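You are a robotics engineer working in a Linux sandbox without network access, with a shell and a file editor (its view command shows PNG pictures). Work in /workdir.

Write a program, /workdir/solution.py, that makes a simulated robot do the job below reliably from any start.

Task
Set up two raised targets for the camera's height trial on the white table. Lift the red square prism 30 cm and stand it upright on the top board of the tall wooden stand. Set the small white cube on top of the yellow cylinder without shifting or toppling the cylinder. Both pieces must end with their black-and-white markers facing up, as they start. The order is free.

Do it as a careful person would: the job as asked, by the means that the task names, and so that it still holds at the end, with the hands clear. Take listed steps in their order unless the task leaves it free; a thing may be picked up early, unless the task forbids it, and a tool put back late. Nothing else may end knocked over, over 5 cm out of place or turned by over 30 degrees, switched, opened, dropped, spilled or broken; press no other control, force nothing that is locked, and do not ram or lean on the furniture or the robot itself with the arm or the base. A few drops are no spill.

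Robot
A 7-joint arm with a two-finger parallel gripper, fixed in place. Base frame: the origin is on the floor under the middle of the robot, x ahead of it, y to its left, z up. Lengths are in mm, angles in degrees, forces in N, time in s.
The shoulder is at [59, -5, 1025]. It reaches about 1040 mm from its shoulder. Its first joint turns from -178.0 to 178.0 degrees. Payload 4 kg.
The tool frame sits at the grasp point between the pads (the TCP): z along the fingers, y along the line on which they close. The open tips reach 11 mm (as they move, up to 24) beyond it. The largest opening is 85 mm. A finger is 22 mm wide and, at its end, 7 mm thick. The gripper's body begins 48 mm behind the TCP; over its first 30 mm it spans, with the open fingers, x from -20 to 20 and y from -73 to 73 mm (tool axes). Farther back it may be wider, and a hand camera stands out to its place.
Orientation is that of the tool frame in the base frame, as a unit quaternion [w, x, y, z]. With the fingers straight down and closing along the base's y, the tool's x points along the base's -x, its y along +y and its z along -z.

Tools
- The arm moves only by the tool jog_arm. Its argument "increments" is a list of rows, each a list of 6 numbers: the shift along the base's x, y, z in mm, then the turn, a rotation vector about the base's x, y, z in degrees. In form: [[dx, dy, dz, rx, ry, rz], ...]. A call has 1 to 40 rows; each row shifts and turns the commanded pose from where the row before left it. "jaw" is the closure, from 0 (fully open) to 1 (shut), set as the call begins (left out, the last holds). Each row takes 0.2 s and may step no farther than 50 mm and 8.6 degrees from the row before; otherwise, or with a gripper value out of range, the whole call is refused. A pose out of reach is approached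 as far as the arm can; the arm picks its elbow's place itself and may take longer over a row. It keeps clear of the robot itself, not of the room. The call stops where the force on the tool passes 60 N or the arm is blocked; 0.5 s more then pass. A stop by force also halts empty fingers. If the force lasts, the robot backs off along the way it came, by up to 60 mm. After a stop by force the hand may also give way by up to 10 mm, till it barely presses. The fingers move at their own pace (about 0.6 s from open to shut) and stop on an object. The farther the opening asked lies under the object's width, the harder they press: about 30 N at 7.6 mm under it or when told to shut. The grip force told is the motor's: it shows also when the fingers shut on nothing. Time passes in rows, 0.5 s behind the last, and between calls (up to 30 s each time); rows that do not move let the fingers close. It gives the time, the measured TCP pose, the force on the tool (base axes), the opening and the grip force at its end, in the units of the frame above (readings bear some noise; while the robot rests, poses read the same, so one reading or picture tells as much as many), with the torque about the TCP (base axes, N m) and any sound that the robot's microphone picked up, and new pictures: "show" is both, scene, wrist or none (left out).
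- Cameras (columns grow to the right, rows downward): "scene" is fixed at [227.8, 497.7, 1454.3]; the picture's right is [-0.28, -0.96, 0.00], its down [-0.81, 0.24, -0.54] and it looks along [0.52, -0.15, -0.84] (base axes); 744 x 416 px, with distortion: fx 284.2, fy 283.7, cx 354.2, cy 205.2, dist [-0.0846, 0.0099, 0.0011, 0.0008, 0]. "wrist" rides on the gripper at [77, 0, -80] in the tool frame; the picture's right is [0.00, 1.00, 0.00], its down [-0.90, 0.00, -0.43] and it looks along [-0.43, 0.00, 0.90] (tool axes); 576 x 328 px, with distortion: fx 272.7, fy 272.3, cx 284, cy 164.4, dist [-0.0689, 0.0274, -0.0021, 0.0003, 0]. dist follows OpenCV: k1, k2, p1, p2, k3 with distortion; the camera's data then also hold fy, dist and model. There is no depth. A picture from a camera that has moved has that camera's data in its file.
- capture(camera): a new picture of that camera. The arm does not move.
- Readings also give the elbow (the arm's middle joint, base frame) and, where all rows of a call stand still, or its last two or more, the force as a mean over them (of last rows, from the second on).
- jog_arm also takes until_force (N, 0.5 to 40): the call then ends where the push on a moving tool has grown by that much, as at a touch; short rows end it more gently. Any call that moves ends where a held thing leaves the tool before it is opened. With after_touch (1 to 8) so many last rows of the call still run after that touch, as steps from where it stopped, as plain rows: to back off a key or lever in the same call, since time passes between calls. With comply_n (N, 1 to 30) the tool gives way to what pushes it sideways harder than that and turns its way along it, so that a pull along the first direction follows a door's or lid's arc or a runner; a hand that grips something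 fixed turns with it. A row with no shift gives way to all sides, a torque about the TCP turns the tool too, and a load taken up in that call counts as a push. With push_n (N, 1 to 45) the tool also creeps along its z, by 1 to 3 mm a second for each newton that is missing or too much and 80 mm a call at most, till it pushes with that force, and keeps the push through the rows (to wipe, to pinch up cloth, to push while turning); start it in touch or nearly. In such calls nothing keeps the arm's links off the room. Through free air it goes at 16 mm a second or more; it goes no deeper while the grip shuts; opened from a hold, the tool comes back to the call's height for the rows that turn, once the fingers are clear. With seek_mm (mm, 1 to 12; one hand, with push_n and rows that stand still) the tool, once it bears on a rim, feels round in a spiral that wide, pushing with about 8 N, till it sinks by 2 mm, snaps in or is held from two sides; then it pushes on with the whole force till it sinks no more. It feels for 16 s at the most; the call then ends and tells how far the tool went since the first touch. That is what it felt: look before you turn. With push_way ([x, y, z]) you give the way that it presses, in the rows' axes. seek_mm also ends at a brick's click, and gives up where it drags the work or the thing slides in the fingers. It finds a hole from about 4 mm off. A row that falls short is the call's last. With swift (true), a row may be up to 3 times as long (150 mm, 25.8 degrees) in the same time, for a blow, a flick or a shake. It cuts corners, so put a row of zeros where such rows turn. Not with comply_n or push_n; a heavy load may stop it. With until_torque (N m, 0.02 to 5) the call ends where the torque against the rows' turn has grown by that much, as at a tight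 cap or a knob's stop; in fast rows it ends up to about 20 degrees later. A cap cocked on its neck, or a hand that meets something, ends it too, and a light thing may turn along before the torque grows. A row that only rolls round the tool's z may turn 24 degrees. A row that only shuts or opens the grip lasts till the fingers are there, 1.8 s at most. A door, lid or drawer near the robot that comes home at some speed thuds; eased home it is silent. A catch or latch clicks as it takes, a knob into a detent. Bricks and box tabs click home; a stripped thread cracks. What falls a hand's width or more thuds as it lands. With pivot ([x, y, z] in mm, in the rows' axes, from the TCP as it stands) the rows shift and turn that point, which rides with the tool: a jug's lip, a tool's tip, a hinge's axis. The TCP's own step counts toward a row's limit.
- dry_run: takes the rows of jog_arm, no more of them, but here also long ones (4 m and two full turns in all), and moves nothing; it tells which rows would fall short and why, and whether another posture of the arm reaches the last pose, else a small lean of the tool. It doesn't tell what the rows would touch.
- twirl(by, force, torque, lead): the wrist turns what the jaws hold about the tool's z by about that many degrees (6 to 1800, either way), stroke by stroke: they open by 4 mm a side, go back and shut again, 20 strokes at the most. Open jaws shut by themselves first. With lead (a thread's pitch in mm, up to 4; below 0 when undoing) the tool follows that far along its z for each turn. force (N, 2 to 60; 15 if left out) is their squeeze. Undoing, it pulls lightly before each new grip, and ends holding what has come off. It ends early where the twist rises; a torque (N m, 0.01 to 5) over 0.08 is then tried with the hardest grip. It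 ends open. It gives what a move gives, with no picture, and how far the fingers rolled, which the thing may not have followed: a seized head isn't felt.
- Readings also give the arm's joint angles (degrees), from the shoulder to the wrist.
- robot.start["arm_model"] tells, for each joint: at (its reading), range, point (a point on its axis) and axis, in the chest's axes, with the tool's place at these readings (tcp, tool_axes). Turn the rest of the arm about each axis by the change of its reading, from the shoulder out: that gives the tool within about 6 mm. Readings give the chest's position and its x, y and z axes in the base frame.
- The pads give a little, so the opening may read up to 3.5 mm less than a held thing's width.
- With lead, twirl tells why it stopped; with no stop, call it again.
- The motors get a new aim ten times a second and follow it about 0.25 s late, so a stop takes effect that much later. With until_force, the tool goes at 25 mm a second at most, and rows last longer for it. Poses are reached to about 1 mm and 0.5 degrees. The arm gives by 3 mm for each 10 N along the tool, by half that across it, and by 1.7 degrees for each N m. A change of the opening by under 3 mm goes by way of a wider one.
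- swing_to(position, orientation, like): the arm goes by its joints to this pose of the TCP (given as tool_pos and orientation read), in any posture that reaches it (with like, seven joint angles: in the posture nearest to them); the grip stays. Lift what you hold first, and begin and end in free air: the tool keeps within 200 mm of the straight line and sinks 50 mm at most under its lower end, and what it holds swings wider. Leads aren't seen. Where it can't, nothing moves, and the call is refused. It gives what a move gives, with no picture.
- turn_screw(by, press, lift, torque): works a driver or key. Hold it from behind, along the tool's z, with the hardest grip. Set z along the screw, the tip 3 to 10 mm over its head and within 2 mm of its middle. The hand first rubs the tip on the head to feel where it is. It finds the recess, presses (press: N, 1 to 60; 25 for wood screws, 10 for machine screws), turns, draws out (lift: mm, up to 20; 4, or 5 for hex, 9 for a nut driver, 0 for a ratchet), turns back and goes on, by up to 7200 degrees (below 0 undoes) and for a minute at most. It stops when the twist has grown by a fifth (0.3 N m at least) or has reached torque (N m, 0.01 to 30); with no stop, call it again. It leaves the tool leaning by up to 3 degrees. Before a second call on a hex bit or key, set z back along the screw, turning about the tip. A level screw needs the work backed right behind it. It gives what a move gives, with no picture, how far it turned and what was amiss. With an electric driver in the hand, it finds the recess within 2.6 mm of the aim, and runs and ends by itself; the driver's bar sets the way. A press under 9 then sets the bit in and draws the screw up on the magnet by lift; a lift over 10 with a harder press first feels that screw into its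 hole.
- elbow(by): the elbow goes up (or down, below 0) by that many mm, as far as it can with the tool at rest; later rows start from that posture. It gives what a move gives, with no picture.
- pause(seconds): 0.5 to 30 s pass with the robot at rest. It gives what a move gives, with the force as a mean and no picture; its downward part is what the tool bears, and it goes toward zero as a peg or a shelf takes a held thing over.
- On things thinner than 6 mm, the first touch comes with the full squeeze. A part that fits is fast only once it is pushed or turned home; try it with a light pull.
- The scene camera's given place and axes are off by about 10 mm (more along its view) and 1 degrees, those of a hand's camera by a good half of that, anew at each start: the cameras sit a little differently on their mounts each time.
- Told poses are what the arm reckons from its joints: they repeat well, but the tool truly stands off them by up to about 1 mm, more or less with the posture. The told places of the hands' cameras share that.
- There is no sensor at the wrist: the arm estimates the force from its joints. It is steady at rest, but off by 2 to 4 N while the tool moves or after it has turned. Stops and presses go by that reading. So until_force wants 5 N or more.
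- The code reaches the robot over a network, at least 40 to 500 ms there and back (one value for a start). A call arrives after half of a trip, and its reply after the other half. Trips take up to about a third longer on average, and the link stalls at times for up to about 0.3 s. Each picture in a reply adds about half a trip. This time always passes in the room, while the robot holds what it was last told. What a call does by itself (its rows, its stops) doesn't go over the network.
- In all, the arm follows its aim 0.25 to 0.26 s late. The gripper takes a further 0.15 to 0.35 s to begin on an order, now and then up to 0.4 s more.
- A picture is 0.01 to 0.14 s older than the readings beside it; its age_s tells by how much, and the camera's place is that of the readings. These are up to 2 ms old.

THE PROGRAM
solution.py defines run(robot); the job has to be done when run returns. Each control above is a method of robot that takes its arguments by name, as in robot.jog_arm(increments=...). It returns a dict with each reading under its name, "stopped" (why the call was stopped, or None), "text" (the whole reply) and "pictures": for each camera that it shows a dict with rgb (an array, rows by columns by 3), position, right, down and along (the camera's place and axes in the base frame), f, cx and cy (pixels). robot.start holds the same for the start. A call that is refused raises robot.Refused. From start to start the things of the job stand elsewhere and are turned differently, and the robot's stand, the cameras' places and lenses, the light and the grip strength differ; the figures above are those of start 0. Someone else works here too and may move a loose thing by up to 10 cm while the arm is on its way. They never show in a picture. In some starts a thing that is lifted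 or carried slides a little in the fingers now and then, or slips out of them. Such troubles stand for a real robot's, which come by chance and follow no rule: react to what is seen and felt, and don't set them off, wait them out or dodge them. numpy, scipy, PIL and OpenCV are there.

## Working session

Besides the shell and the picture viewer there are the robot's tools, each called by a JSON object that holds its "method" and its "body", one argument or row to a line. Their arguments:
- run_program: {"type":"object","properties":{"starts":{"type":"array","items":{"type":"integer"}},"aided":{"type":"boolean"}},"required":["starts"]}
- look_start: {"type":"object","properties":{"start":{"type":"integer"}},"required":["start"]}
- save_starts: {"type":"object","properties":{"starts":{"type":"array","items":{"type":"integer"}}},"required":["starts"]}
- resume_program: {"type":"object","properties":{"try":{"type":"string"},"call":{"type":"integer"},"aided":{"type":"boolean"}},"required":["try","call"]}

Start 0 reads:
clock: 0.0
tool_pos: [370.4, -48.9, 1129.4]
orientation: [0.0, 0.0, 1.0, -0.001]
wrist_force: [0.0, 0.0, 0.0]
ft_torque: [0.0, 0.0, 0.0]
finger_gap: 85.2
grasp_force: 0.0
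joint angles: [-11.4, 0.0, -2.3, 91.2, 0.1, 88.7, -170.8]
elbow: [59.0, -5.1, 1446.0]
chest position: [0.1, 0.0, 1024.8]
chest axes: [[1.0, 0.0, 0.0], [0.0, 1.0, 0.0], [0.0, 0.0, 1.0]]
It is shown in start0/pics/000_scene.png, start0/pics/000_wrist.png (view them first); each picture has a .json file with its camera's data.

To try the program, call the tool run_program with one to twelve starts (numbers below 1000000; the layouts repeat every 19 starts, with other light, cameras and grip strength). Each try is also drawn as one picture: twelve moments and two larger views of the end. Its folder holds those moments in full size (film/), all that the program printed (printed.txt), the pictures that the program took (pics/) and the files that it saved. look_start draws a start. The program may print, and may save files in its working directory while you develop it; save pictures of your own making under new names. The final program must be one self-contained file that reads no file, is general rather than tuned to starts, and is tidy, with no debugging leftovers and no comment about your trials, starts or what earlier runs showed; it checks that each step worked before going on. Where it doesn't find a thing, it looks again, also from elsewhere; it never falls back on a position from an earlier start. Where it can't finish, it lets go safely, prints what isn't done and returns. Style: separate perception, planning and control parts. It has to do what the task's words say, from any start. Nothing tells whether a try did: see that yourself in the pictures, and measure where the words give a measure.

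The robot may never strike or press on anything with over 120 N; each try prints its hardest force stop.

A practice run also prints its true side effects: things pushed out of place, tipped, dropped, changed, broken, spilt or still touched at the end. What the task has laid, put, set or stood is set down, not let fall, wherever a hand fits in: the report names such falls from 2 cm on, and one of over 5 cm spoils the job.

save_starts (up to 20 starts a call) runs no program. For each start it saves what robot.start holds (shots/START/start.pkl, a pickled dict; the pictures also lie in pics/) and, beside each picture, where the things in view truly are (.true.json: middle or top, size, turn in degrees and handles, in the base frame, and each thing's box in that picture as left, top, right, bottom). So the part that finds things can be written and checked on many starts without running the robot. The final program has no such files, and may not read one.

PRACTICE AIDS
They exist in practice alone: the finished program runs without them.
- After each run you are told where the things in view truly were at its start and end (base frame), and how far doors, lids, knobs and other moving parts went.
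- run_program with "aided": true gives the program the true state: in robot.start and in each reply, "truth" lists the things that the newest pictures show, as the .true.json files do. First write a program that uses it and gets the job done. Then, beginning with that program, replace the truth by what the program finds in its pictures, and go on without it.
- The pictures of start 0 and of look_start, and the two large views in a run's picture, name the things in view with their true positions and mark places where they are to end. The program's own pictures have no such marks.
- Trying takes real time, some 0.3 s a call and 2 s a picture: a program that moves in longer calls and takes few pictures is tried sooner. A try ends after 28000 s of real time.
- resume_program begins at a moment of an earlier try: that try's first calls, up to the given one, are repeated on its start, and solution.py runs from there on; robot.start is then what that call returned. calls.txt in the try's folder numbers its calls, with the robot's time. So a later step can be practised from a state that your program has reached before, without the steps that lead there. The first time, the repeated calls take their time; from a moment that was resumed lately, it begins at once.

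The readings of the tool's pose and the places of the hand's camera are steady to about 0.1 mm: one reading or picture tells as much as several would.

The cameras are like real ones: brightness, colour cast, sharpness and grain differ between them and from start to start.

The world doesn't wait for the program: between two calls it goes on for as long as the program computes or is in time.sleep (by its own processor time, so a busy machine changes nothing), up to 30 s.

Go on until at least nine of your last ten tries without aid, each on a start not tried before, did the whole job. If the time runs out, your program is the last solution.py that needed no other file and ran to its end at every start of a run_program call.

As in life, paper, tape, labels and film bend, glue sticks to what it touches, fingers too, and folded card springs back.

```bash
cd /workdir; ls -laR . | head -50; cat start0/pics/*.json; nproc; python3 -c "import cv2, scipy, numpy; print(cv2.__version__, scipy.__version__, numpy.__version__); print(hasattr(cv2,'aruco'))"
```

```text
.:
total 16
drwxr-xr-x  4 agent agent 4096 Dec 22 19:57 .
drwxr-xr-x 22 root  root  4096 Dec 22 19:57 ..
drwxr-xr-x  2 agent agent 4096 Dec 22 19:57 pics
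drwxr-xr-x  3 agent agent 4096 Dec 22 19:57 start0

./pics:
total 8
drwxr-xr-x 2 agent agent 4096 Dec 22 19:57 .
drwxr-xr-x 4 agent agent 4096 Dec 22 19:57 ..

./start0:
total 12
drwxr-xr-x 3 agent agent 4096 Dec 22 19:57 .
drwxr-xr-x 4 agent agent 4096 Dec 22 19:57 ..
drwxr-xr-x 2 agent agent 4096 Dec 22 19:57 pics

./start0/pics:
total 720
drwxr-xr-x 2 agent agent   4096 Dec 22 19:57 .
drwxr-xr-x 3 agent agent   4096 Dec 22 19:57 ..
-rw-r--r-- 1 agent agent    275 Jan  1  1970 000_scene.json
-rw-r--r-- 1 agent agent 478199 Jan  1  1970 000_scene.png
-rw-r--r-- 1 agent agent    273 Jan  1  1970 000_wrist.json
-rw-r--r-- 1 agent agent 238333 Jan  1  1970 000_wrist.png
{"position": [227.8, 497.7, 1454.3], "right": [-0.2837, -0.9589, 0.0], "down": [-0.8058, 0.2384, -0.5421], "along": [0.5199, -0.1538, -0.8403], "f": 284.2, "cx": 354.2, "cy": 205.2, "fy": 283.7, "dist": [-0.0846, 0.0099, 0.0011, 0.0008, 0], "model": "radial", "age_s": 0.028}{"position": [293.3, -48.4, 1210.3], "right": [-0.0011, 1.0, -0.0024], "down": [0.9025, 0.002, 0.4307], "along": [0.4307, -0.0018, -0.9025], "f": 272.7, "cx": 284.0, "cy": 164.4, "fy": 272.3, "dist": [-0.0689, 0.0274, -0.0021, 0.0003, 0], "model": "radial", "age_s": 0.032}2
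4.12.0 1.16.1 2.3.5
True
```

View /workdir/start0/pics/000_scene.png

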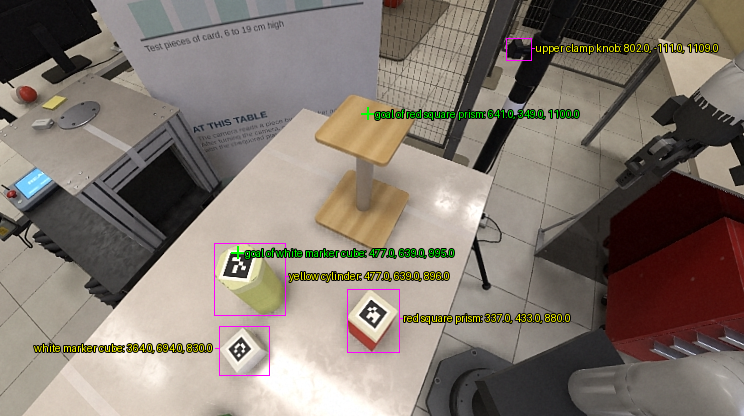

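View /workdir/start0/pics/000_wrist.png

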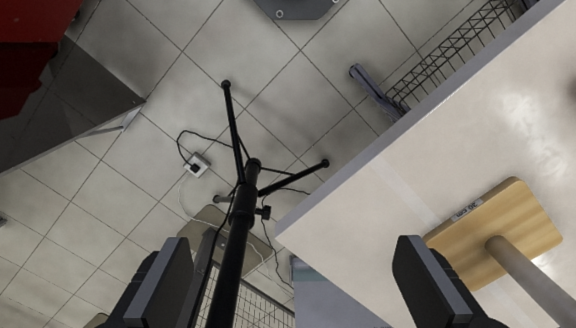

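{"method": "save_starts", "body": {
  "starts": [0,1,2,3,4,5,6,7,8,9,10,11,12,13,14,15,16,17,18]
}}

```text
shots/0: start.pkl, pics/000_scene.true.json, pics/000_wrist.true.json
shots/1: start.pkl, pics/000_scene.true.json, pics/000_wrist.true.json
shots/2: start.pkl, pics/000_scene.true.json, pics/000_wrist.true.json
shots/3: start.pkl, pics/000_scene.true.json, pics/000_wrist.true.json
shots/4: start.pkl, pics/000_scene.true.json, pics/000_wrist.true.json
shots/5: start.pkl, pics/000_scene.true.json, pics/000_wrist.true.json
shots/6: start.pkl, pics/000_scene.true.json, pics/000_wrist.true.json
shots/7: start.pkl, pics/000_scene.true.json, pics/000_wrist.true.json
shots/8: start.pkl, pics/000_scene.true.json, pics/000_wrist.true.json
shots/9: start.pkl, pics/000_scene.true.json, pics/000_wrist.true.json
shots/10: start.pkl, pics/000_scene.true.json, pics/000_wrist.true.json
shots/11: start.pkl, pics/000_scene.true.json, pics/000_wrist.true.json
shots/12: start.pkl, pics/000_scene.true.json, pics/000_wrist.true.json
shots/13: start.pkl, pics/000_scene.true.json, pics/000_wrist.true.json
shots/14: start.pkl, pics/000_scene.true.json, pics/000_wrist.true.json
shots/15: start.pkl, pics/000_scene.true.json, pics/000_wrist.true.json
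shots/16: start.pkl, pics/000_scene.true.json, pics/000_wrist.true.json
shots/17: start.pkl, pics/000_scene.true.json, pics/000_wrist.true.json
shots/18: start.pkl, pics/000_scene.true.json, pics/000_wrist.true.json
```

```bash
cd /workdir; ls shots/0 shots/0/pics; cat shots/0/pics/*.true.json; echo; python3 -c "
import pickle
s=pickle.load(open('shots/0/start.pkl','rb'))
for k,v in s.items():
    if k=='pictures':
        for c,p in v.items(): print(c,{a:(b if a!='rgb' else b.shape) for a,b in p.items()})
    else: print(k,':',v)
"
```

```text
shots/0:
pics
start.pkl

shots/0/pics:
000_scene.json
000_scene.png
000_scene.true.json
000_wrist.json
000_wrist.png
000_wrist.true.json
{"time_s": 0.0, "things": [{"name": "red square prism", "centre": [337.0, 433.0, 880.0], "size": [64.0, 64.0, 160.0], "yaw": 34.0, "tilt": 0, "foot_top_z": [800.0, 960.0], "box": [347, 289, 399, 352]}, {"name": "top of the tall wooden stand", "top": [641.0, 349.0, 1100.0], "size": [130.0, 130.0], "yaw": -45.0}, {"name": "white marker cube", "centre": [364.0, 694.0, 830.0], "size": [60.0, 60.0, 60.0], "yaw": 30.0, "tilt": 0, "foot_top_z": [800.0, 860.0], "box": [219, 326, 269, 375]}, {"name": "yellow cylinder", "centre": [477.0, 639.0, 896.0], "size": [87.0, 81.0, 192.0], "yaw": 40.0, "tilt": 0, "foot_top_z": [800.0, 992.0], "box": [214, 243, 285, 315]}, {"name": "upper clamp knob", "centre": [802.0, -111.0, 1109.0], "handles": [[803.0, -106.0, 1109.0]], "moves": "turns", "axis": [0.24, 0.97, 0.0], "pivot": [795.0, -141.0, 1109.0], "now": 0.0, "shut_open": [0.0, 180.0], "box": [506, 38, 531, 60]}]}{"time_s": 0.0, "things": [{"name": "red square prism", "centre": [337.0, 433.0, 880.0], "size": [64.0, 64.0, 160.0], "yaw": 34.0, "tilt": 0, "foot_top_z": [800.0, 960.0]}, {"name": "top of the tall wooden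 stand", "top": [641.0, 349.0, 1100.0], "size": [130.0, 130.0], "yaw": -45.0}, {"name": "white marker cube", "centre": [364.0, 694.0, 830.0], "size": [60.0, 60.0, 60.0], "yaw": 30.0, "tilt": 0, "foot_top_z": [800.0, 860.0]}, {"name": "yellow cylinder", "centre": [477.0, 639.0, 896.0], "size": [87.0, 81.0, 192.0], "yaw": 40.0, "tilt": 0, "foot_top_z": [800.0, 992.0]}, {"name": "upper clamp knob", "centre": [802.0, -111.0, 1109.0], "handles": [[803.0, -106.0, 1109.0]], "moves": "turns", "axis": [0.24, 0.97, 0.0], "pivot": [795.0, -141.0, 1109.0], "now": 0.0, "shut_open": [0.0, 180.0]}]}
stopped : None
text : clock: 0.0
tool_pos: [370.4, -48.9, 1129.4]
orientation: [0.0, 0.0, 1.0, -0.001]
wrist_force: [0.0, 0.0, 0.0]
ft_torque: [0.0, 0.0, 0.0]
finger_gap: 85.2
grasp_force: 0.0
joint angles: [-11.4, 0.0, -2.3, 91.2, 0.1, 88.7, -170.8]
elbow: [59.0, -5.1, 1446.0]
chest position: [0.1, 0.0, 1024.8]
chest axes: [[1.0, 0.0, 0.0], [0.0, 1.0, 0.0], [0.0, 0.0, 1.0]]
clock : 0.0
tool_pos : [370.4, -48.9, 1129.4]
orientation : [0.0, 0.0, 1.0, -0.001]
wrist_force : [0.0, 0.0, 0.0]
ft_torque : [0.0, 0.0, 0.0]
finger_gap : 85.2
grasp_force : 0.0
joint angles : [-11.4, 0.0, -2.3, 91.2, 0.1, 88.7, -170.8]
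elbow : [59.0, -5.1, 1446.0]
chest position : [0.1, 0.0, 1024.8]
chest axes : [[1.0, 0.0, 0.0], [0.0, 1.0, 0.0], [0.0, 0.0, 1.0]]
scene {'position': array([ 227.8,  497.7, 1454.3]), 'right': array([-0.2837, -0.9589,  0.    ]), 'down': array([-0.8058,  0.2384, -0.5421]), 'along': array([ 0.5199, -0.1538, -0.8403]), 'f': 284.2, 'cx': 354.2, 'cy': 205.2, 'fy': 283.7, 'dist': array([-0.0846,  0.0099,  0.0011,  0.0008,  0.    ]), 'model': 'radial', 'age_s': 0.028, 'rgb': (416, 744, 3)}
wrist {'position': array([ 293.3,  -48.4, 1210.3]), 'right': array([-0.0011,  1.    , -0.0024]), 'down': array([0.9025, 0.002 , 0.4307]), 'along': array([ 0.4307, -0.0018, -0.9025]), 'f': 272.7, 'cx': 284.0, 'cy': 164.4, 'fy': 272.3, 'dist': array([-0.0689,  0.0274, -0.0021,  0.0003,  0.    ]), 'model': 'radial', 'age_s': 0.032, 'rgb': (328, 576, 3)}
arm_model : {'at': [-11.41, 0.03, -2.29, 91.2, 0.06, 88.74, -170.84], 'range': [[-175.0, 175.0], [-126.0, 126.0], [-175.0, 175.0], [2.0, 145.0], [-175.0, 175.0], [-117.0, 117.0], [-175.0, 175.0]], 'point': [[60.0, 0.0, -128.4], [58.9, -5.3, 0.0], [57.8, -11.5, 210.4], [58.9, -5.3, 420.8], [265.7, -32.0, 416.3], [370.3, -48.6, 414.0], [370.3, -48.6, 246.5]], 'axis': [[0.0, 0.0, 1.0], [0.1979, 0.9802, 0.0], [-0.0006, 0.0001, -1.0], [0.1586, 0.9874, 0.0], [-0.9871, 0.1585, 0.0216], [0.1585, 0.9874, -0.001], [-0.0002, 0.0011, 1.0]], 'slides': [False, False, False, False, False, False, False], 'tcp': [370.4, -48.8, 104.5], 'tool_axes': [[-1.0, -0.0007, -0.0002], [-0.0007, 1.0, -0.0011], [0.0002, -0.0011, -1.0]]}
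```

```bash
cd /workdir; python3 -c "
import pickle,json,numpy as np,cv2
ims=[]
for i in range(19):
    s=pickle.load(open(f'shots/{i}/start.pkl','rb'))
    p=s['pictures']['scene']
    print(i,s['tool_pos'],s['orientation'],p['position'],p['along'],p['f'],p['rgb'].shape,s['pictures']['wrist']['rgb'].shape, s.get('chest_position', s.get('chest position')))
    t=json.load(open(f'shots/{i}/pics/000_scene.true.json'))
    print('   ',json.dumps(t)[:900])
    im=p['rgb'][:,:,::-1].copy(); cv2.putText(im,str(i),(5,25),0,1,(0,0,255),2); ims.append(cv2.resize(im,(744,416)))
ims.append(ims[0]*0)
for k in range(0,20,4):
    cv2.imwrite(f'pics/m{k//4}.png',np.vstack([np.hstack(ims[k:k+2]),np.hstack(ims[k+2:k+4])]))
"
```

```text
0 [370.4, -48.9, 1129.4] [0.0, 0.0, 1.0, -0.001] [ 227.8  497.7 1454.3] [ 0.5199 -0.1538 -0.8403] 284.2 (416, 744, 3) (328, 576, 3) [0.1, 0.0, 1024.8]
    {"time_s": 0.0, "things": [{"name": "red square prism", "centre": [337.0, 433.0, 880.0], "size": [64.0, 64.0, 160.0], "yaw": 34.0, "tilt": 0, "foot_top_z": [800.0, 960.0], "box": [347, 289, 399, 352]}, {"name": "top of the tall wooden stand", "top": [641.0, 349.0, 1100.0], "size": [130.0, 130.0], "yaw": -45.0}, {"name": "white marker cube", "centre": [364.0, 694.0, 830.0], "size": [60.0, 60.0, 60.0], "yaw": 30.0, "tilt": 0, "foot_top_z": [800.0, 860.0], "box": [219, 326, 269, 375]}, {"name": "yellow cylinder", "centre": [477.0, 639.0, 896.0], "size": [87.0, 81.0, 192.0], "yaw": 40.0, "tilt": 0, "foot_top_z": [800.0, 992.0], "box": [214, 243, 285, 315]}, {"name": "upper clamp knob", "centre": [802.0, -111.0, 1109.0], "handles": [[803.0, -106.0, 1109.0]], "moves": "turns", "axis": [0.24, 0.97, 0.0], "pivot": [795.0, -141.0, 1109.0], "now": 0.0, "shut_open": [0.0, 180.0], "box": [506, 38, 5
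1 [374.0, -5.8, 1129.2] [0.001, 0.0, 1.0, 0.0] [ 395.3  645.5 1613.4] [-0.312  -0.2972 -0.9024] 323.6 (416, 744, 3) (328, 576, 3) [0.0, -0.2, 1025.0]
    {"time_s": 0.0, "things": [{"name": "red square prism", "centre": [481.0, 624.0, 880.0], "size": [64.0, 64.0, 160.0], "yaw": -172.0, "tilt": 0, "foot_top_z": [800.0, 960.0], "box": [277, 352, 331, 405]}, {"name": "top of the tall wooden stand", "top": [537.0, 453.0, 1100.0], "size": [130.0, 130.0], "yaw": -45.0}, {"name": "white marker cube", "centre": [210.0, 729.0, 830.0], "size": [60.0, 60.0, 60.0], "yaw": -58.0, "tilt": 0, "foot_top_z": [800.0, 860.0], "box": [408, 299, 441, 332]}, {"name": "yellow cylinder", "centre": [388.0, 702.0, 896.0], "size": [87.0, 81.0, 192.0], "yaw": 7.0, "tilt": 0, "foot_top_z": [800.0, 992.0], "box": [342, 348, 392, 398]}, {"name": "upper clamp knob", "centre": [731.0, -40.0, 1109.0], "handles": [[732.0, -36.0, 1109.0]], "moves": "turns", "axis": [0.24, 0.97, 0.0], "pivot": [724.0, -71.0, 1109.0], "now": 0.0, "shut_open": [0.0, 180.0], "box": [-43, 194, -
2 [373.4, 13.7, 1129.1] [0.001, 0.0, 1.0, 0.0] [  56.9  646.4 1614. ] [ 0.4525 -0.2379 -0.8595] 351.0 (416, 744, 3) (328, 576, 3) [0.0, 0.0, 1024.7]
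    {"time_s": 0.0, "things": [{"name": "red square prism", "centre": [156.0, 379.0, 880.0], "size": [64.0, 64.0, 160.0], "yaw": -173.0, "tilt": 0, "foot_top_z": [800.0, 960.0], "box": [412, 269, 469, 330]}, {"name": "top of the tall wooden stand", "top": [540.0, 309.0, 1100.0], "size": [130.0, 130.0], "yaw": -45.0}, {"name": "white marker cube", "centre": [40.0, 597.0, 830.0], "size": [60.0, 60.0, 60.0], "yaw": 3.0, "tilt": 0, "foot_top_z": [800.0, 860.0], "box": [354, 385, 396, 431]}, {"name": "yellow cylinder", "centre": [331.0, 615.0, 896.0], "size": [87.0, 81.0, 192.0], "yaw": -130.0, "tilt": 0, "foot_top_z": [800.0, 992.0], "box": [277, 242, 326, 309]}, {"name": "upper clamp knob", "centre": [696.0, -146.0, 1109.0], "handles": [[697.0, -142.0, 1109.0]], "moves": "turns", "axis": [0.24, 0.97, 0.0], "pivot": [689.0, -177.0, 1109.0], "now": 0.0, "shut_open": [0.0, 180.0], "box": [489, 6, 
3 [370.5, -49.1, 1129.2] [0.0, 0.0, 1.0, 0.0] [ 399.6  640.3 1615.4] [-0.0253 -0.6388 -0.769 ] 284.2 (416, 744, 3) (328, 576, 3) [0.2, 0.2, 1024.6]
    {"time_s": 0.0, "things": [{"name": "red square prism", "centre": [396.0, 257.0, 880.0], "size": [64.0, 64.0, 160.0], "yaw": -48.0, "tilt": 0, "foot_top_z": [800.0, 960.0], "box": [337, 240, 370, 293]}, {"name": "top of the tall wooden stand", "top": [607.0, 352.0, 1100.0], "size": [130.0, 130.0], "yaw": -45.0}, {"name": "white marker cube", "centre": [122.0, 545.0, 830.0], "size": [60.0, 60.0, 60.0], "yaw": -49.0, "tilt": 0, "foot_top_z": [800.0, 860.0], "box": [450, 355, 492, 397]}, {"name": "yellow cylinder", "centre": [425.0, 647.0, 896.0], "size": [87.0, 81.0, 192.0], "yaw": 127.0, "tilt": 0, "foot_top_z": [800.0, 992.0], "box": [321, 408, 371, 453]}, {"name": "upper clamp knob", "centre": [802.0, -111.0, 1109.0], "handles": [[803.0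, -106.0, 1109.0]], "moves": "turns", "axis": [0.24, 0.97, 0.0], "pivot": [795.0, -141.0, 1109.0], "now": 0.0, "shut_open": [0.0, 180.0], "box": [210, 12
4 [372.7, -32.4, 1129.6] [0.001, 0.001, 1.0, 0.0] [ 221.3  642.4 1614.1] [ 0.0866 -0.504  -0.8594] 284.2 (416, 744, 3) (328, 576, 3) [-0.0, 0.0, 1025.0]
    {"time_s": 0.0, "things": [{"name": "red square prism", "centre": [225.0, 532.0, 880.0], "size": [64.0, 64.0, 160.0], "yaw": 15.0, "tilt": 0, "foot_top_z": [800.0, 960.0], "box": [353, 291, 384, 330]}, {"name": "top of the tall wooden stand", "top": [673.0, 348.0, 1100.0], "size": [130.0, 130.0], "yaw": -45.0}, {"name": "white marker cube", "centre": [377.0, 771.0, 830.0], "size": [60.0, 60.0, 60.0], "yaw": -176.0, "tilt": 0, "foot_top_z": [800.0, 860.0], "box": [267, 388, 304, 424]}, {"name": "yellow cylinder", "centre": [487.0, 634.0, 896.0], "size": [87.0, 81.0, 192.0], "yaw": -45.0, "tilt": 0, "foot_top_z": [800.0, 992.0], "box": [216, 308, 280, 354]}]}
5 [492.1, -81.4, 1129.0] [0.0, 0.0, 1.0, 0.0] [  56.1  493.7 1454.8] [ 0.41   -0.4226 -0.8083] 296.7 (416, 744, 3) (328, 576, 3) [-0.0, -0.0, 1024.8]
    {"time_s": 0.0, "things": [{"name": "red square prism", "centre": [463.0, 385.0, 880.0], "size": [64.0, 64.0, 160.0], "yaw": -104.0, "tilt": 0, "foot_top_z": [800.0, 960.0], "box": [233, 190, 285, 259]}, {"name": "top of the tall wooden stand", "top": [609.0, 240.0, 1100.0], "size": [130.0, 130.0], "yaw": -45.0}, {"name": "white marker cube", "centre": [129.0, 578.0, 830.0], "size": [60.0, 60.0, 60.0], "yaw": 75.0, "tilt": 0, "foot_top_z": [800.0, 860.0], "box": [264, 394, 316, 451]}, {"name": "yellow cylinder", "centre": [411.0, 544.0, 896.0], "size": [87.0, 81.0, 192.0], "yaw": 102.0, "tilt": 0, "foot_top_z": [800.0, 992.0], "box": [164, 245, 246, 320]}, {"name":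 "upper clamp knob", "centre": [767.0, -217.0, 1109.0], "handles": [[768.0, -212.0, 1109.0]], "moves": "turns", "axis": [0.24, 0.97, 0.0], "pivot": [759.0, -247.0, 1109.0], "now": 0.0, "shut_open": [0.0, 180.0], "box": [344, -1
6 [490.2, -93.0, 1129.5] [0.0, 0.001, 1.0, 0.0] [ 225.7  642.9 1615. ] [ 0.3816 -0.4725 -0.7944] 365.4 (416, 744, 3) (328, 576, 3) [0.2, 0.1, 1024.8]
    {"time_s": 0.0, "things": [{"name": "red square prism", "centre": [489.0, 59.0, 880.0], "size": [64.0, 64.0, 160.0], "yaw": 94.0, "tilt": 0, "foot_top_z": [800.0, 960.0], "box": [389, 154, 429, 216]}, {"name": "top of the tall wooden stand", "top": [667.0, -80.0, 1100.0], "size": [130.0, 130.0], "yaw": -90.0}, {"name": "white marker cube", "centre": [453.0, 564.0, 830.0], "size": [60.0, 60.0, 60.0], "yaw": -11.0, "tilt": 0, "foot_top_z": [800.0, 860.0], "box": [263, 327, 306, 375]}, {"name": "yellow cylinder", "centre": [769.0, 193.0, 896.0], "size": [87.0, 81.0, 192.0], "yaw": -95.0, "tilt": 0, "foot_top_z": [800.0, 992.0], "box": [275, 124, 313, 195]}, {"name": "tall wooden stand", "centre": [667.0, -80.0, 950.0], "size": [200.0, 200.0, 300.0], "yaw": -90.0, "tilt": 0, "foot_top_z": [800.0, 1100.0], "box": [339, 47, 429, 181]}]}
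7 [484.2, -116.8, 1128.9] [0.0, 0.0, 1.0, 0.002] [  50.6  641.1 1614.8] [ 0.0349 -0.5911 -0.8058] 333.7 (416, 744, 3) (328, 576, 3) [0.0, 0.0, 1024.6]
    {"time_s": 0.0, "things": [{"name": "red square prism", "centre": [307.0, 192.0, 880.0], "size": [64.0, 64.0, 160.0], "yaw": 31.0, "tilt": 0, "foot_top_z": [800.0, 960.0], "box": [241, 196, 284, 256]}, {"name": "top of the tall wooden stand", "top": [605.0, 280.0, 1100.0], "size": [130.0, 130.0], "yaw": -45.0}, {"name": "white marker cube", "centre": [176.0, 378.0, 830.0], "size": [60.0, 60.0, 60.0], "yaw": 179.0, "tilt": 0, "foot_top_z": [800.0, 860.0], "box": [288, 290, 320, 325]}, {"name": "yellow cylinder", "centre": [420.0, 532.0, 896.0], "size": [87.0, 81.0, 192.0], "yaw": -30.0, "tilt": 0, "foot_top_z": [800.0, 992.0], "box": [125, 323, 210, 390]}, {"name": "upper clamp knob", "centre": [767.0, -217.0, 1109.0], "handles": [[768.0, -212.0, 1109.0]], "moves": "turns", "axis": [0.24, 0.97, 0.0], "pivot": [759.0, -247.0, 1109.0], "now": 0.0, "shut_open": [0.0, 180.0], "box": [120, 49,
8 [371.4, -41.5, 1129.2] [0.0, 0.001, 1.0, 0.0] [  60.2  652.1 1456.1] [ 0.6749  0.142  -0.7241] 284.2 (416, 744, 3) (328, 576, 3) [0.1, 0.3, 1024.7]
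    {"time_s": 0.0, "things": [{"name": "red square prism", "centre": [467.0, 300.0, 880.0], "size": [64.0, 64.0, 160.0], "yaw": 0.0, "tilt": 0, "foot_top_z": [800.0, 960.0], "box": [508, 241, 573, 305]}, {"name": "top of the tall wooden stand", "top": [647.0, 392.0, 1100.0], "size": [130.0, 130.0], "yaw": -45.0}, {"name": "white marker cube", "centre": [125.0, 723.0, 830.0], "size": [60.0, 60.0, 60.0], "yaw": -103.0, "tilt": 0, "foot_top_z": [800.0, 860.0], "box": [300, 382, 347, 435]}, {"name": "yellow cylinder", "centre": [443.0, 640.0, 896.0], "size": [87.0, 81.0, 192.0], "yaw": 71.0, "tilt": 0, "foot_top_z": [800.0, 992.0], "box": [373, 215, 417, 292]}, {"name": "upper clamp knob", "centre": [802.0, -111.0, 1109.0], "handles": [[803.0, -106.0, 1109.0]], "moves": "turns", "axis": [0.24, 0.97, 0.0], "pivot": [795.0, -141.0, 1109.0], "now": 0.0, "shut_open": [0.0, 180.0], "box": [684, 126,
9 [369.3, -54.0, 1129.9] [0.0, 0.0, 1.0, 0.0] [  55.1  491.8 1455.4] [ 0.3373 -0.5453 -0.7674] 372.8 (416, 744, 3) (328, 576, 3) [-0.1, -0.0, 1024.9]
    {"time_s": 0.0, "things": [{"name": "red square prism", "centre": [525.0, 113.0, 880.0], "size": [64.0, 64.0, 160.0], "yaw": 122.0, "tilt": 0, "foot_top_z": [800.0, 960.0], "box": [229, 144, 277, 215]}, {"name": "top of the tall wooden stand", "top": [565.0, -80.0, 1100.0], "size": [130.0, 130.0], "yaw": -90.0}, {"name": "white marker cube", "centre": [373.0, 496.0, 830.0], "size": [60.0, 60.0, 60.0], "yaw": -24.0, "tilt": 0, "foot_top_z": [800.0, 860.0], "box": [149, 348, 209, 412]}, {"name": "yellow cylinder", "centre": [662.0, 234.0, 896.0], "size": [87.0, 81.0, 192.0], "yaw": -80.0, "tilt": 0, "foot_top_z": [800.0, 992.0], "box": [129, 140, 202, 230]}, {"name": "tall wooden stand", "centre": [565.0, -80.0, 950.0], "size": [200.0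, 200.0, 300.0], "yaw": -90.0, "tilt": 0, "foot_top_z": [800.0, 1100.0], "box": [232, 27, 346, 188]}]}
10 [498.4, -23.0, 983.4] [-0.001, 0.0, 1.0, 0.0] [ 398.1  645.9 1612.6] [-0.1264 -0.2727 -0.9538] 380.1 (416, 744, 3) (328, 576, 3) [-0.2, -0.1, 1024.8]
    {"time_s": 0.0, "things": [{"name": "red square prism", "centre": [290.0, 366.0, 880.0], "size": [64.0, 64.0, 160.0], "yaw": -78.0, "tilt": 0, "foot_top_z": [800.0, 960.0], "box": [322, 131, 370, 201]}, {"name": "top of the tall wooden stand", "top": [533.0, 457.0, 1100.0], "size": [130.0, 130.0], "yaw": -45.0}, {"name": "white marker cube", "centre": [180.0, 431.0, 830.0], "size": [60.0, 60.0, 60.0], "yaw": -169.0, "tilt": 0, "foot_top_z": [800.0, 860.0], "box": [386, 160, 428, 204]}, {"name": "yellow cylinder", "centre": [392.0, 735.0, 896.0], "size": [87.0, 81.0, 192.0], "yaw": 101.0, "tilt": 0, "foot_top_z": [800.0, 992.0], "box": [360, 338, 418, 402]}, {"name": "upper clamp knob", "centre": [731.0, -40.0, 1109.0], "handles": [[732.0, -36.0, 1109.0]], "moves": "turns", "axis": [0.24, 0.97, 0.0], "pivot": [724.0, -71.0, 1109.0], "now": 0.0, "shut_open": [0.0, 180.0], "box": [6, 16, 42
11 [487.0, 96.4, 1128.9] [-0.001, 0.001, 1.0, 0.0] [  51.6  640.8 1455.1] [ 0.1088 -0.6083 -0.7862] 319.2 (416, 744, 3) (328, 576, 3) [-0.1, 0.1, 1024.8]
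    {"time_s": 0.0, "things": [{"name": "red square prism", "centre": [416.0, 136.0, 880.0], "size": [64.0, 64.0, 160.0], "yaw": -74.0, "tilt": 0, "foot_top_z": [800.0, 960.0], "box": [225, 143, 269, 206]}, {"name": "top of the tall wooden stand", "top": [610.0, 238.0, 1100.0], "size": [130.0, 130.0], "yaw": -45.0}, {"name": "white marker cube", "centre": [121.0, 524.0, 830.0], "size": [60.0, 60.0, 60.0], "yaw": 177.0, "tilt": 0, "foot_top_z": [800.0, 860.0], "box": [306, 342, 349, 390]}, {"name": "yellow cylinder", "centre": [435.0, 532.0, 896.0], "size": [87.0, 81.0, 192.0], "yaw": 145.0, "tilt": 0, "foot_top_z": [800.0, 992.0], "box": [99, 279, 202, 363]}, {"name": "tall wooden stand", "centre": [610.0, 238.0, 950.0], "size": [200.0, 200.0, 300.0], "yaw": -45.0, "tilt": 0, "foot_top_z": [800.0, 1100.0], "box": [72, 94, 223, 260]}]}
12 [372.9, -22.7, 1129.3] [0.001, -0.001, 1.0, 0.001] [  59.8  503.2 1616. ] [ 0.6518  0.2091 -0.729 ] 284.2 (416, 744, 3) (328, 576, 3) [0.0, 0.1, 1024.6]
    {"time_s": 0.0, "things": [{"name": "red square prism", "centre": [390.0, 530.0, 880.0], "size": [64.0, 64.0, 160.0], "yaw": -100.0, "tilt": 0, "foot_top_z": [800.0, 960.0], "box": [364, 275, 400, 330]}, {"name": "top of the tall wooden stand", "top": [573.0, 390.0, 1100.0], "size": [130.0, 130.0], "yaw": -45.0}, {"name": "white marker cube", "centre": [189.0, 542.0, 830.0], "size": [60.0, 60.0, 60.0], "yaw": 69.0, "tilt": 0, "foot_top_z": [800.0, 860.0], "box": [335, 365, 371, 408]}, {"name": "yellow cylinder", "centre": [385.0, 677.0, 896.0], "size": [87.0, 81.0, 192.0], "yaw": -144.0, "tilt": 0, "foot_top_z": [800.0, 992.0], "box": [308, 255, 345, 316]}, {"name": "upper clamp knob", "centre": [731.0, -111.0, 1109.0], "handles": [[732.0, -106.0, 1109.0]], "moves": "turns", "axis":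 [0.24, 0.97, 0.0], "pivot": [724.0, -141.0, 1109.0], "now": 0.0, "shut_open": [0.0, 180.0], "box": [645, 1
13 [373.9, -17.9, 1129.3] [0.001, 0.001, 1.0, 0.0] [  56.9  498.9 1613.6] [ 0.4551 -0.0722 -0.8875] 404.0 (416, 744, 3) (328, 576, 3) [0.1, 0.1, 1024.9]
    {"time_s": 0.0, "things": [{"name": "red square prism", "centre": [269.0, 415.0, 880.0], "size": [64.0, 64.0, 160.0], "yaw": -168.0, "tilt": 0, "foot_top_z": [800.0, 960.0], "box": [354, 248, 404, 316]}, {"name": "top of the tall wooden stand", "top": [566.0, 382.0, 1100.0], "size": [130.0, 130.0], "yaw": -45.0}, {"name": "white marker cube", "centre": [83.0, 483.0, 830.0], "size": [60.0, 60.0, 60.0], "yaw": 72.0, "tilt": 0, "foot_top_z": [800.0, 860.0], "box": [335, 377, 376, 420]}, {"name": "yellow cylinder", "centre": [409.0, 617.0, 896.0], "size": [87.0, 81.0, 192.0], "yaw": -9.0, "tilt": 0, "foot_top_z": [800.0, 992.0], "box": [228, 185, 290, 266]}, {"name": "upper clamp knob", "centre": [731.0, -111.0, 1109.0], "handles": [[732.0, -106.0, 1109.0]], "moves": "turns", "axis": [0.24, 0.97, 0.0], "pivot": [724.0, -141.0, 1109.0], "now": 0.0, "shut_open": [0.0, 180.0], "box": [577, -14,
14 [370.9, 36.0, 1129.0] [0.0, -0.001, 1.0, 0.0] [ 398.6 -642.2 1614.2] [-0.0925  0.5158 -0.8517] 330.4 (416, 744, 3) (328, 576, 3) [0.1, 0.1, 1025.0]
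    {"time_s": 0.0, "things": [{"name": "red square prism", "centre": [367.0, -101.0, 880.0], "size": [64.0, 64.0, 160.0], "yaw": 21.0, "tilt": 0, "foot_top_z": [800.0, 960.0], "box": [360, 151, 392, 207]}, {"name": "top of the tall wooden stand", "top": [348.0, -461.0, 1100.0], "size": [130.0, 130.0], "yaw": -135.0}, {"name": "white marker cube", "centre": [701.0, 76.0, 830.0], "size": [60.0, 60.0, 60.0], "yaw": -89.0, "tilt": 0, "foot_top_z": [800.0, 860.0], "box": [474, 146, 501, 175]}, {"name": "yellow cylinder", "centre": [656.0, -313.0, 896.0], "size": [87.0, 81.0, 192.0], "yaw": 120.0, "tilt": 0, "foot_top_z": [800.0, 992.0], "box": [456, 231, 522, 297]}]}
15 [373.0, -23.8, 1129.1] [0.0, 0.0, 1.0, 0.0] [  53.6  494.1 1613.6] [ 0.2415 -0.3935 -0.887 ] 379.0 (416, 744, 3) (328, 576, 3) [0.1, -0.1, 1024.9]
    {"time_s": 0.0, "things": [{"name": "red square prism", "centre": [343.0, 332.0, 880.0], "size": [64.0, 64.0, 160.0], "yaw": 82.0, "tilt": 0, "foot_top_z": [800.0, 960.0], "box": [237, 206, 295, 274]}, {"name": "top of the tall wooden stand", "top": [528.0, 391.0, 1100.0], "size": [130.0, 130.0], "yaw": -45.0}, {"name": "white marker cube", "centre": [109.0, 520.0, 830.0], "size": [60.0, 60.0, 60.0], "yaw": -49.0, "tilt": 0, "foot_top_z": [800.0, 860.0], "box": [293, 371, 331, 411]}, {"name": "yellow cylinder", "centre": [407.0, 660.0, 896.0], "size": [87.0, 81.0, 192.0], "yaw": 130.0, "tilt": 0, "foot_top_z": [800.0, 992.0], "box": [75, 329, 175, 391]}, {"name": "upper clamp knob", "centre": [731.0, -111.0, 1109.0], "handles": [[732.0, -106.0, 1109.0]], "moves": "turns", "axis": [0.24, 0.97, 0.0], "pivot": [724.0, -141.0, 1109.0], "now": 0.0, "shut_open": [0.0, 180.0], "box": [225, -33,
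16 [491.7, -85.0, 1129.0] [-0.001, -0.002, 1.0, 0.0] [ 218.5  639.8 1456. ] [-0.0983 -0.6763 -0.73  ] 289.1 (416, 744, 3) (328, 576, 3) [0.0, -0.0, 1024.9]
    {"time_s": 0.0, "things": [{"name": "red square prism", "centre": [374.0, 295.0, 880.0], "size": [64.0, 64.0, 160.0], "yaw": 37.0, "tilt": 0, "foot_top_z": [800.0, 960.0], "box": [234, 236, 290, 307]}, {"name": "top of the tall wooden stand", "top": [563.0, 238.0, 1100.0], "size": [130.0, 130.0], "yaw": -45.0}, {"name": "white marker cube", "centre": [88.0, 503.0, 830.0], "size": [60.0, 60.0, 60.0], "yaw": -131.0, "tilt": 0, "foot_top_z": [800.0, 860.0], "box": [387, 334, 431, 385]}, {"name": "yellow cylinder", "centre": [436.0, 513.0, 896.0], "size": [87.0, 81.0, 192.0], "yaw": -20.0, "tilt": 0, "foot_top_z": [800.0, 992.0], "box": [166, 336, 258, 417]}, {"name": "upper clamp knob", "centre": [767.0, -217.0, 1109.0], "handles": [[768.0, -212.0, 1109.0]], "moves": "turns", "axis": [0.24, 0.97, 0.0], "pivot": [759.0, -247.0, 1109.0], "now": 0.0, "shut_open": [0.0, 180.0], "box": [117, 82,
17 [373.4, -4.1, 1129.3] [-0.002, -0.001, 1.0, -0.001] [  53.   641.7 1454.8] [ 0.196  -0.5513 -0.811 ] 311.3 (416, 744, 3) (328, 576, 3) [0.0, -0.0, 1024.9]
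    {"time_s": 0.0, "things": [{"name": "red square prism", "centre": [194.0, 355.0, 880.0], "size": [64.0, 64.0, 160.0], "yaw": 138.0, "tilt": 0, "foot_top_z": [800.0, 960.0], "box": [309, 201, 355, 274]}, {"name": "top of the tall wooden stand", "top": [606.0, 351.0, 1100.0], "size": [130.0, 130.0], "yaw": -45.0}, {"name": "white marker cube", "centre": [27.0, 594.0, 830.0], "size": [60.0, 60.0, 60.0], "yaw": -165.0, "tilt": 0, "foot_top_z": [800.0, 860.0], "box": [353, 373, 392, 416]}, {"name": "yellow cylinder", "centre": [400.0, 615.0, 896.0], "size": [87.0, 81.0, 192.0], "yaw": -6.0, "tilt": 0, "foot_top_z": [800.0, 992.0], "box": [112, 273, 214, 356]}, {"name": "upper clamp knob", "centre": [767.0, -146.0, 1109.0], "handles": [[768.0, -142.0, 1109.0]], "moves": "turns", "axis": [0.24, 0.97, 0.0], "pivot": [759.0, -177.0, 1109.0], "now": 0.0, "shut_open": [0.0, 180.0], "box": [203, -15
18 [371.4, -36.9, 1129.2] [0.0, 0.0, 1.0, 0.0] [  53.7  641.2 1615.3] [ 0.2426 -0.5827 -0.7756] 356.4 (416, 744, 3) (328, 576, 3) [-0.0, 0.0, 1024.8]
    {"time_s": 0.0, "things": [{"name": "red square prism", "centre": [211.0, 424.0, 880.0], "size": [64.0, 64.0, 160.0], "yaw": 72.0, "tilt": 0, "foot_top_z": [800.0, 960.0], "box": [290, 292, 340, 361]}, {"name": "top of the tall wooden stand", "top": [611.0, 356.0, 1100.0], "size": [130.0, 130.0], "yaw": -45.0}, {"name": "white marker cube", "centre": [275.0, 500.0, 830.0], "size": [60.0, 60.0, 60.0], "yaw": 20.0, "tilt": 0, "foot_top_z": [800.0, 860.0], "box": [255, 337, 294, 376]}, {"name": "yellow cylinder", "centre": [404.0, 607.0, 896.0], "size": [87.0, 81.0, 192.0], "yaw": -68.0, "tilt": 0, "foot_top_z": [800.0, 992.0], "box": [136, 330, 222, 406]}, {"name": "upper clamp knob", "centre": [767.0, -146.0, 1109.0], "handles": [[768.0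, -142.0, 1109.0]], "moves": "turns", "axis": [0.24, 0.97, 0.0], "pivot": [759.0, -177.0, 1109.0], "now": 0.0, "shut_open": [0.0, 180.0], "box": [218, 36, 
```

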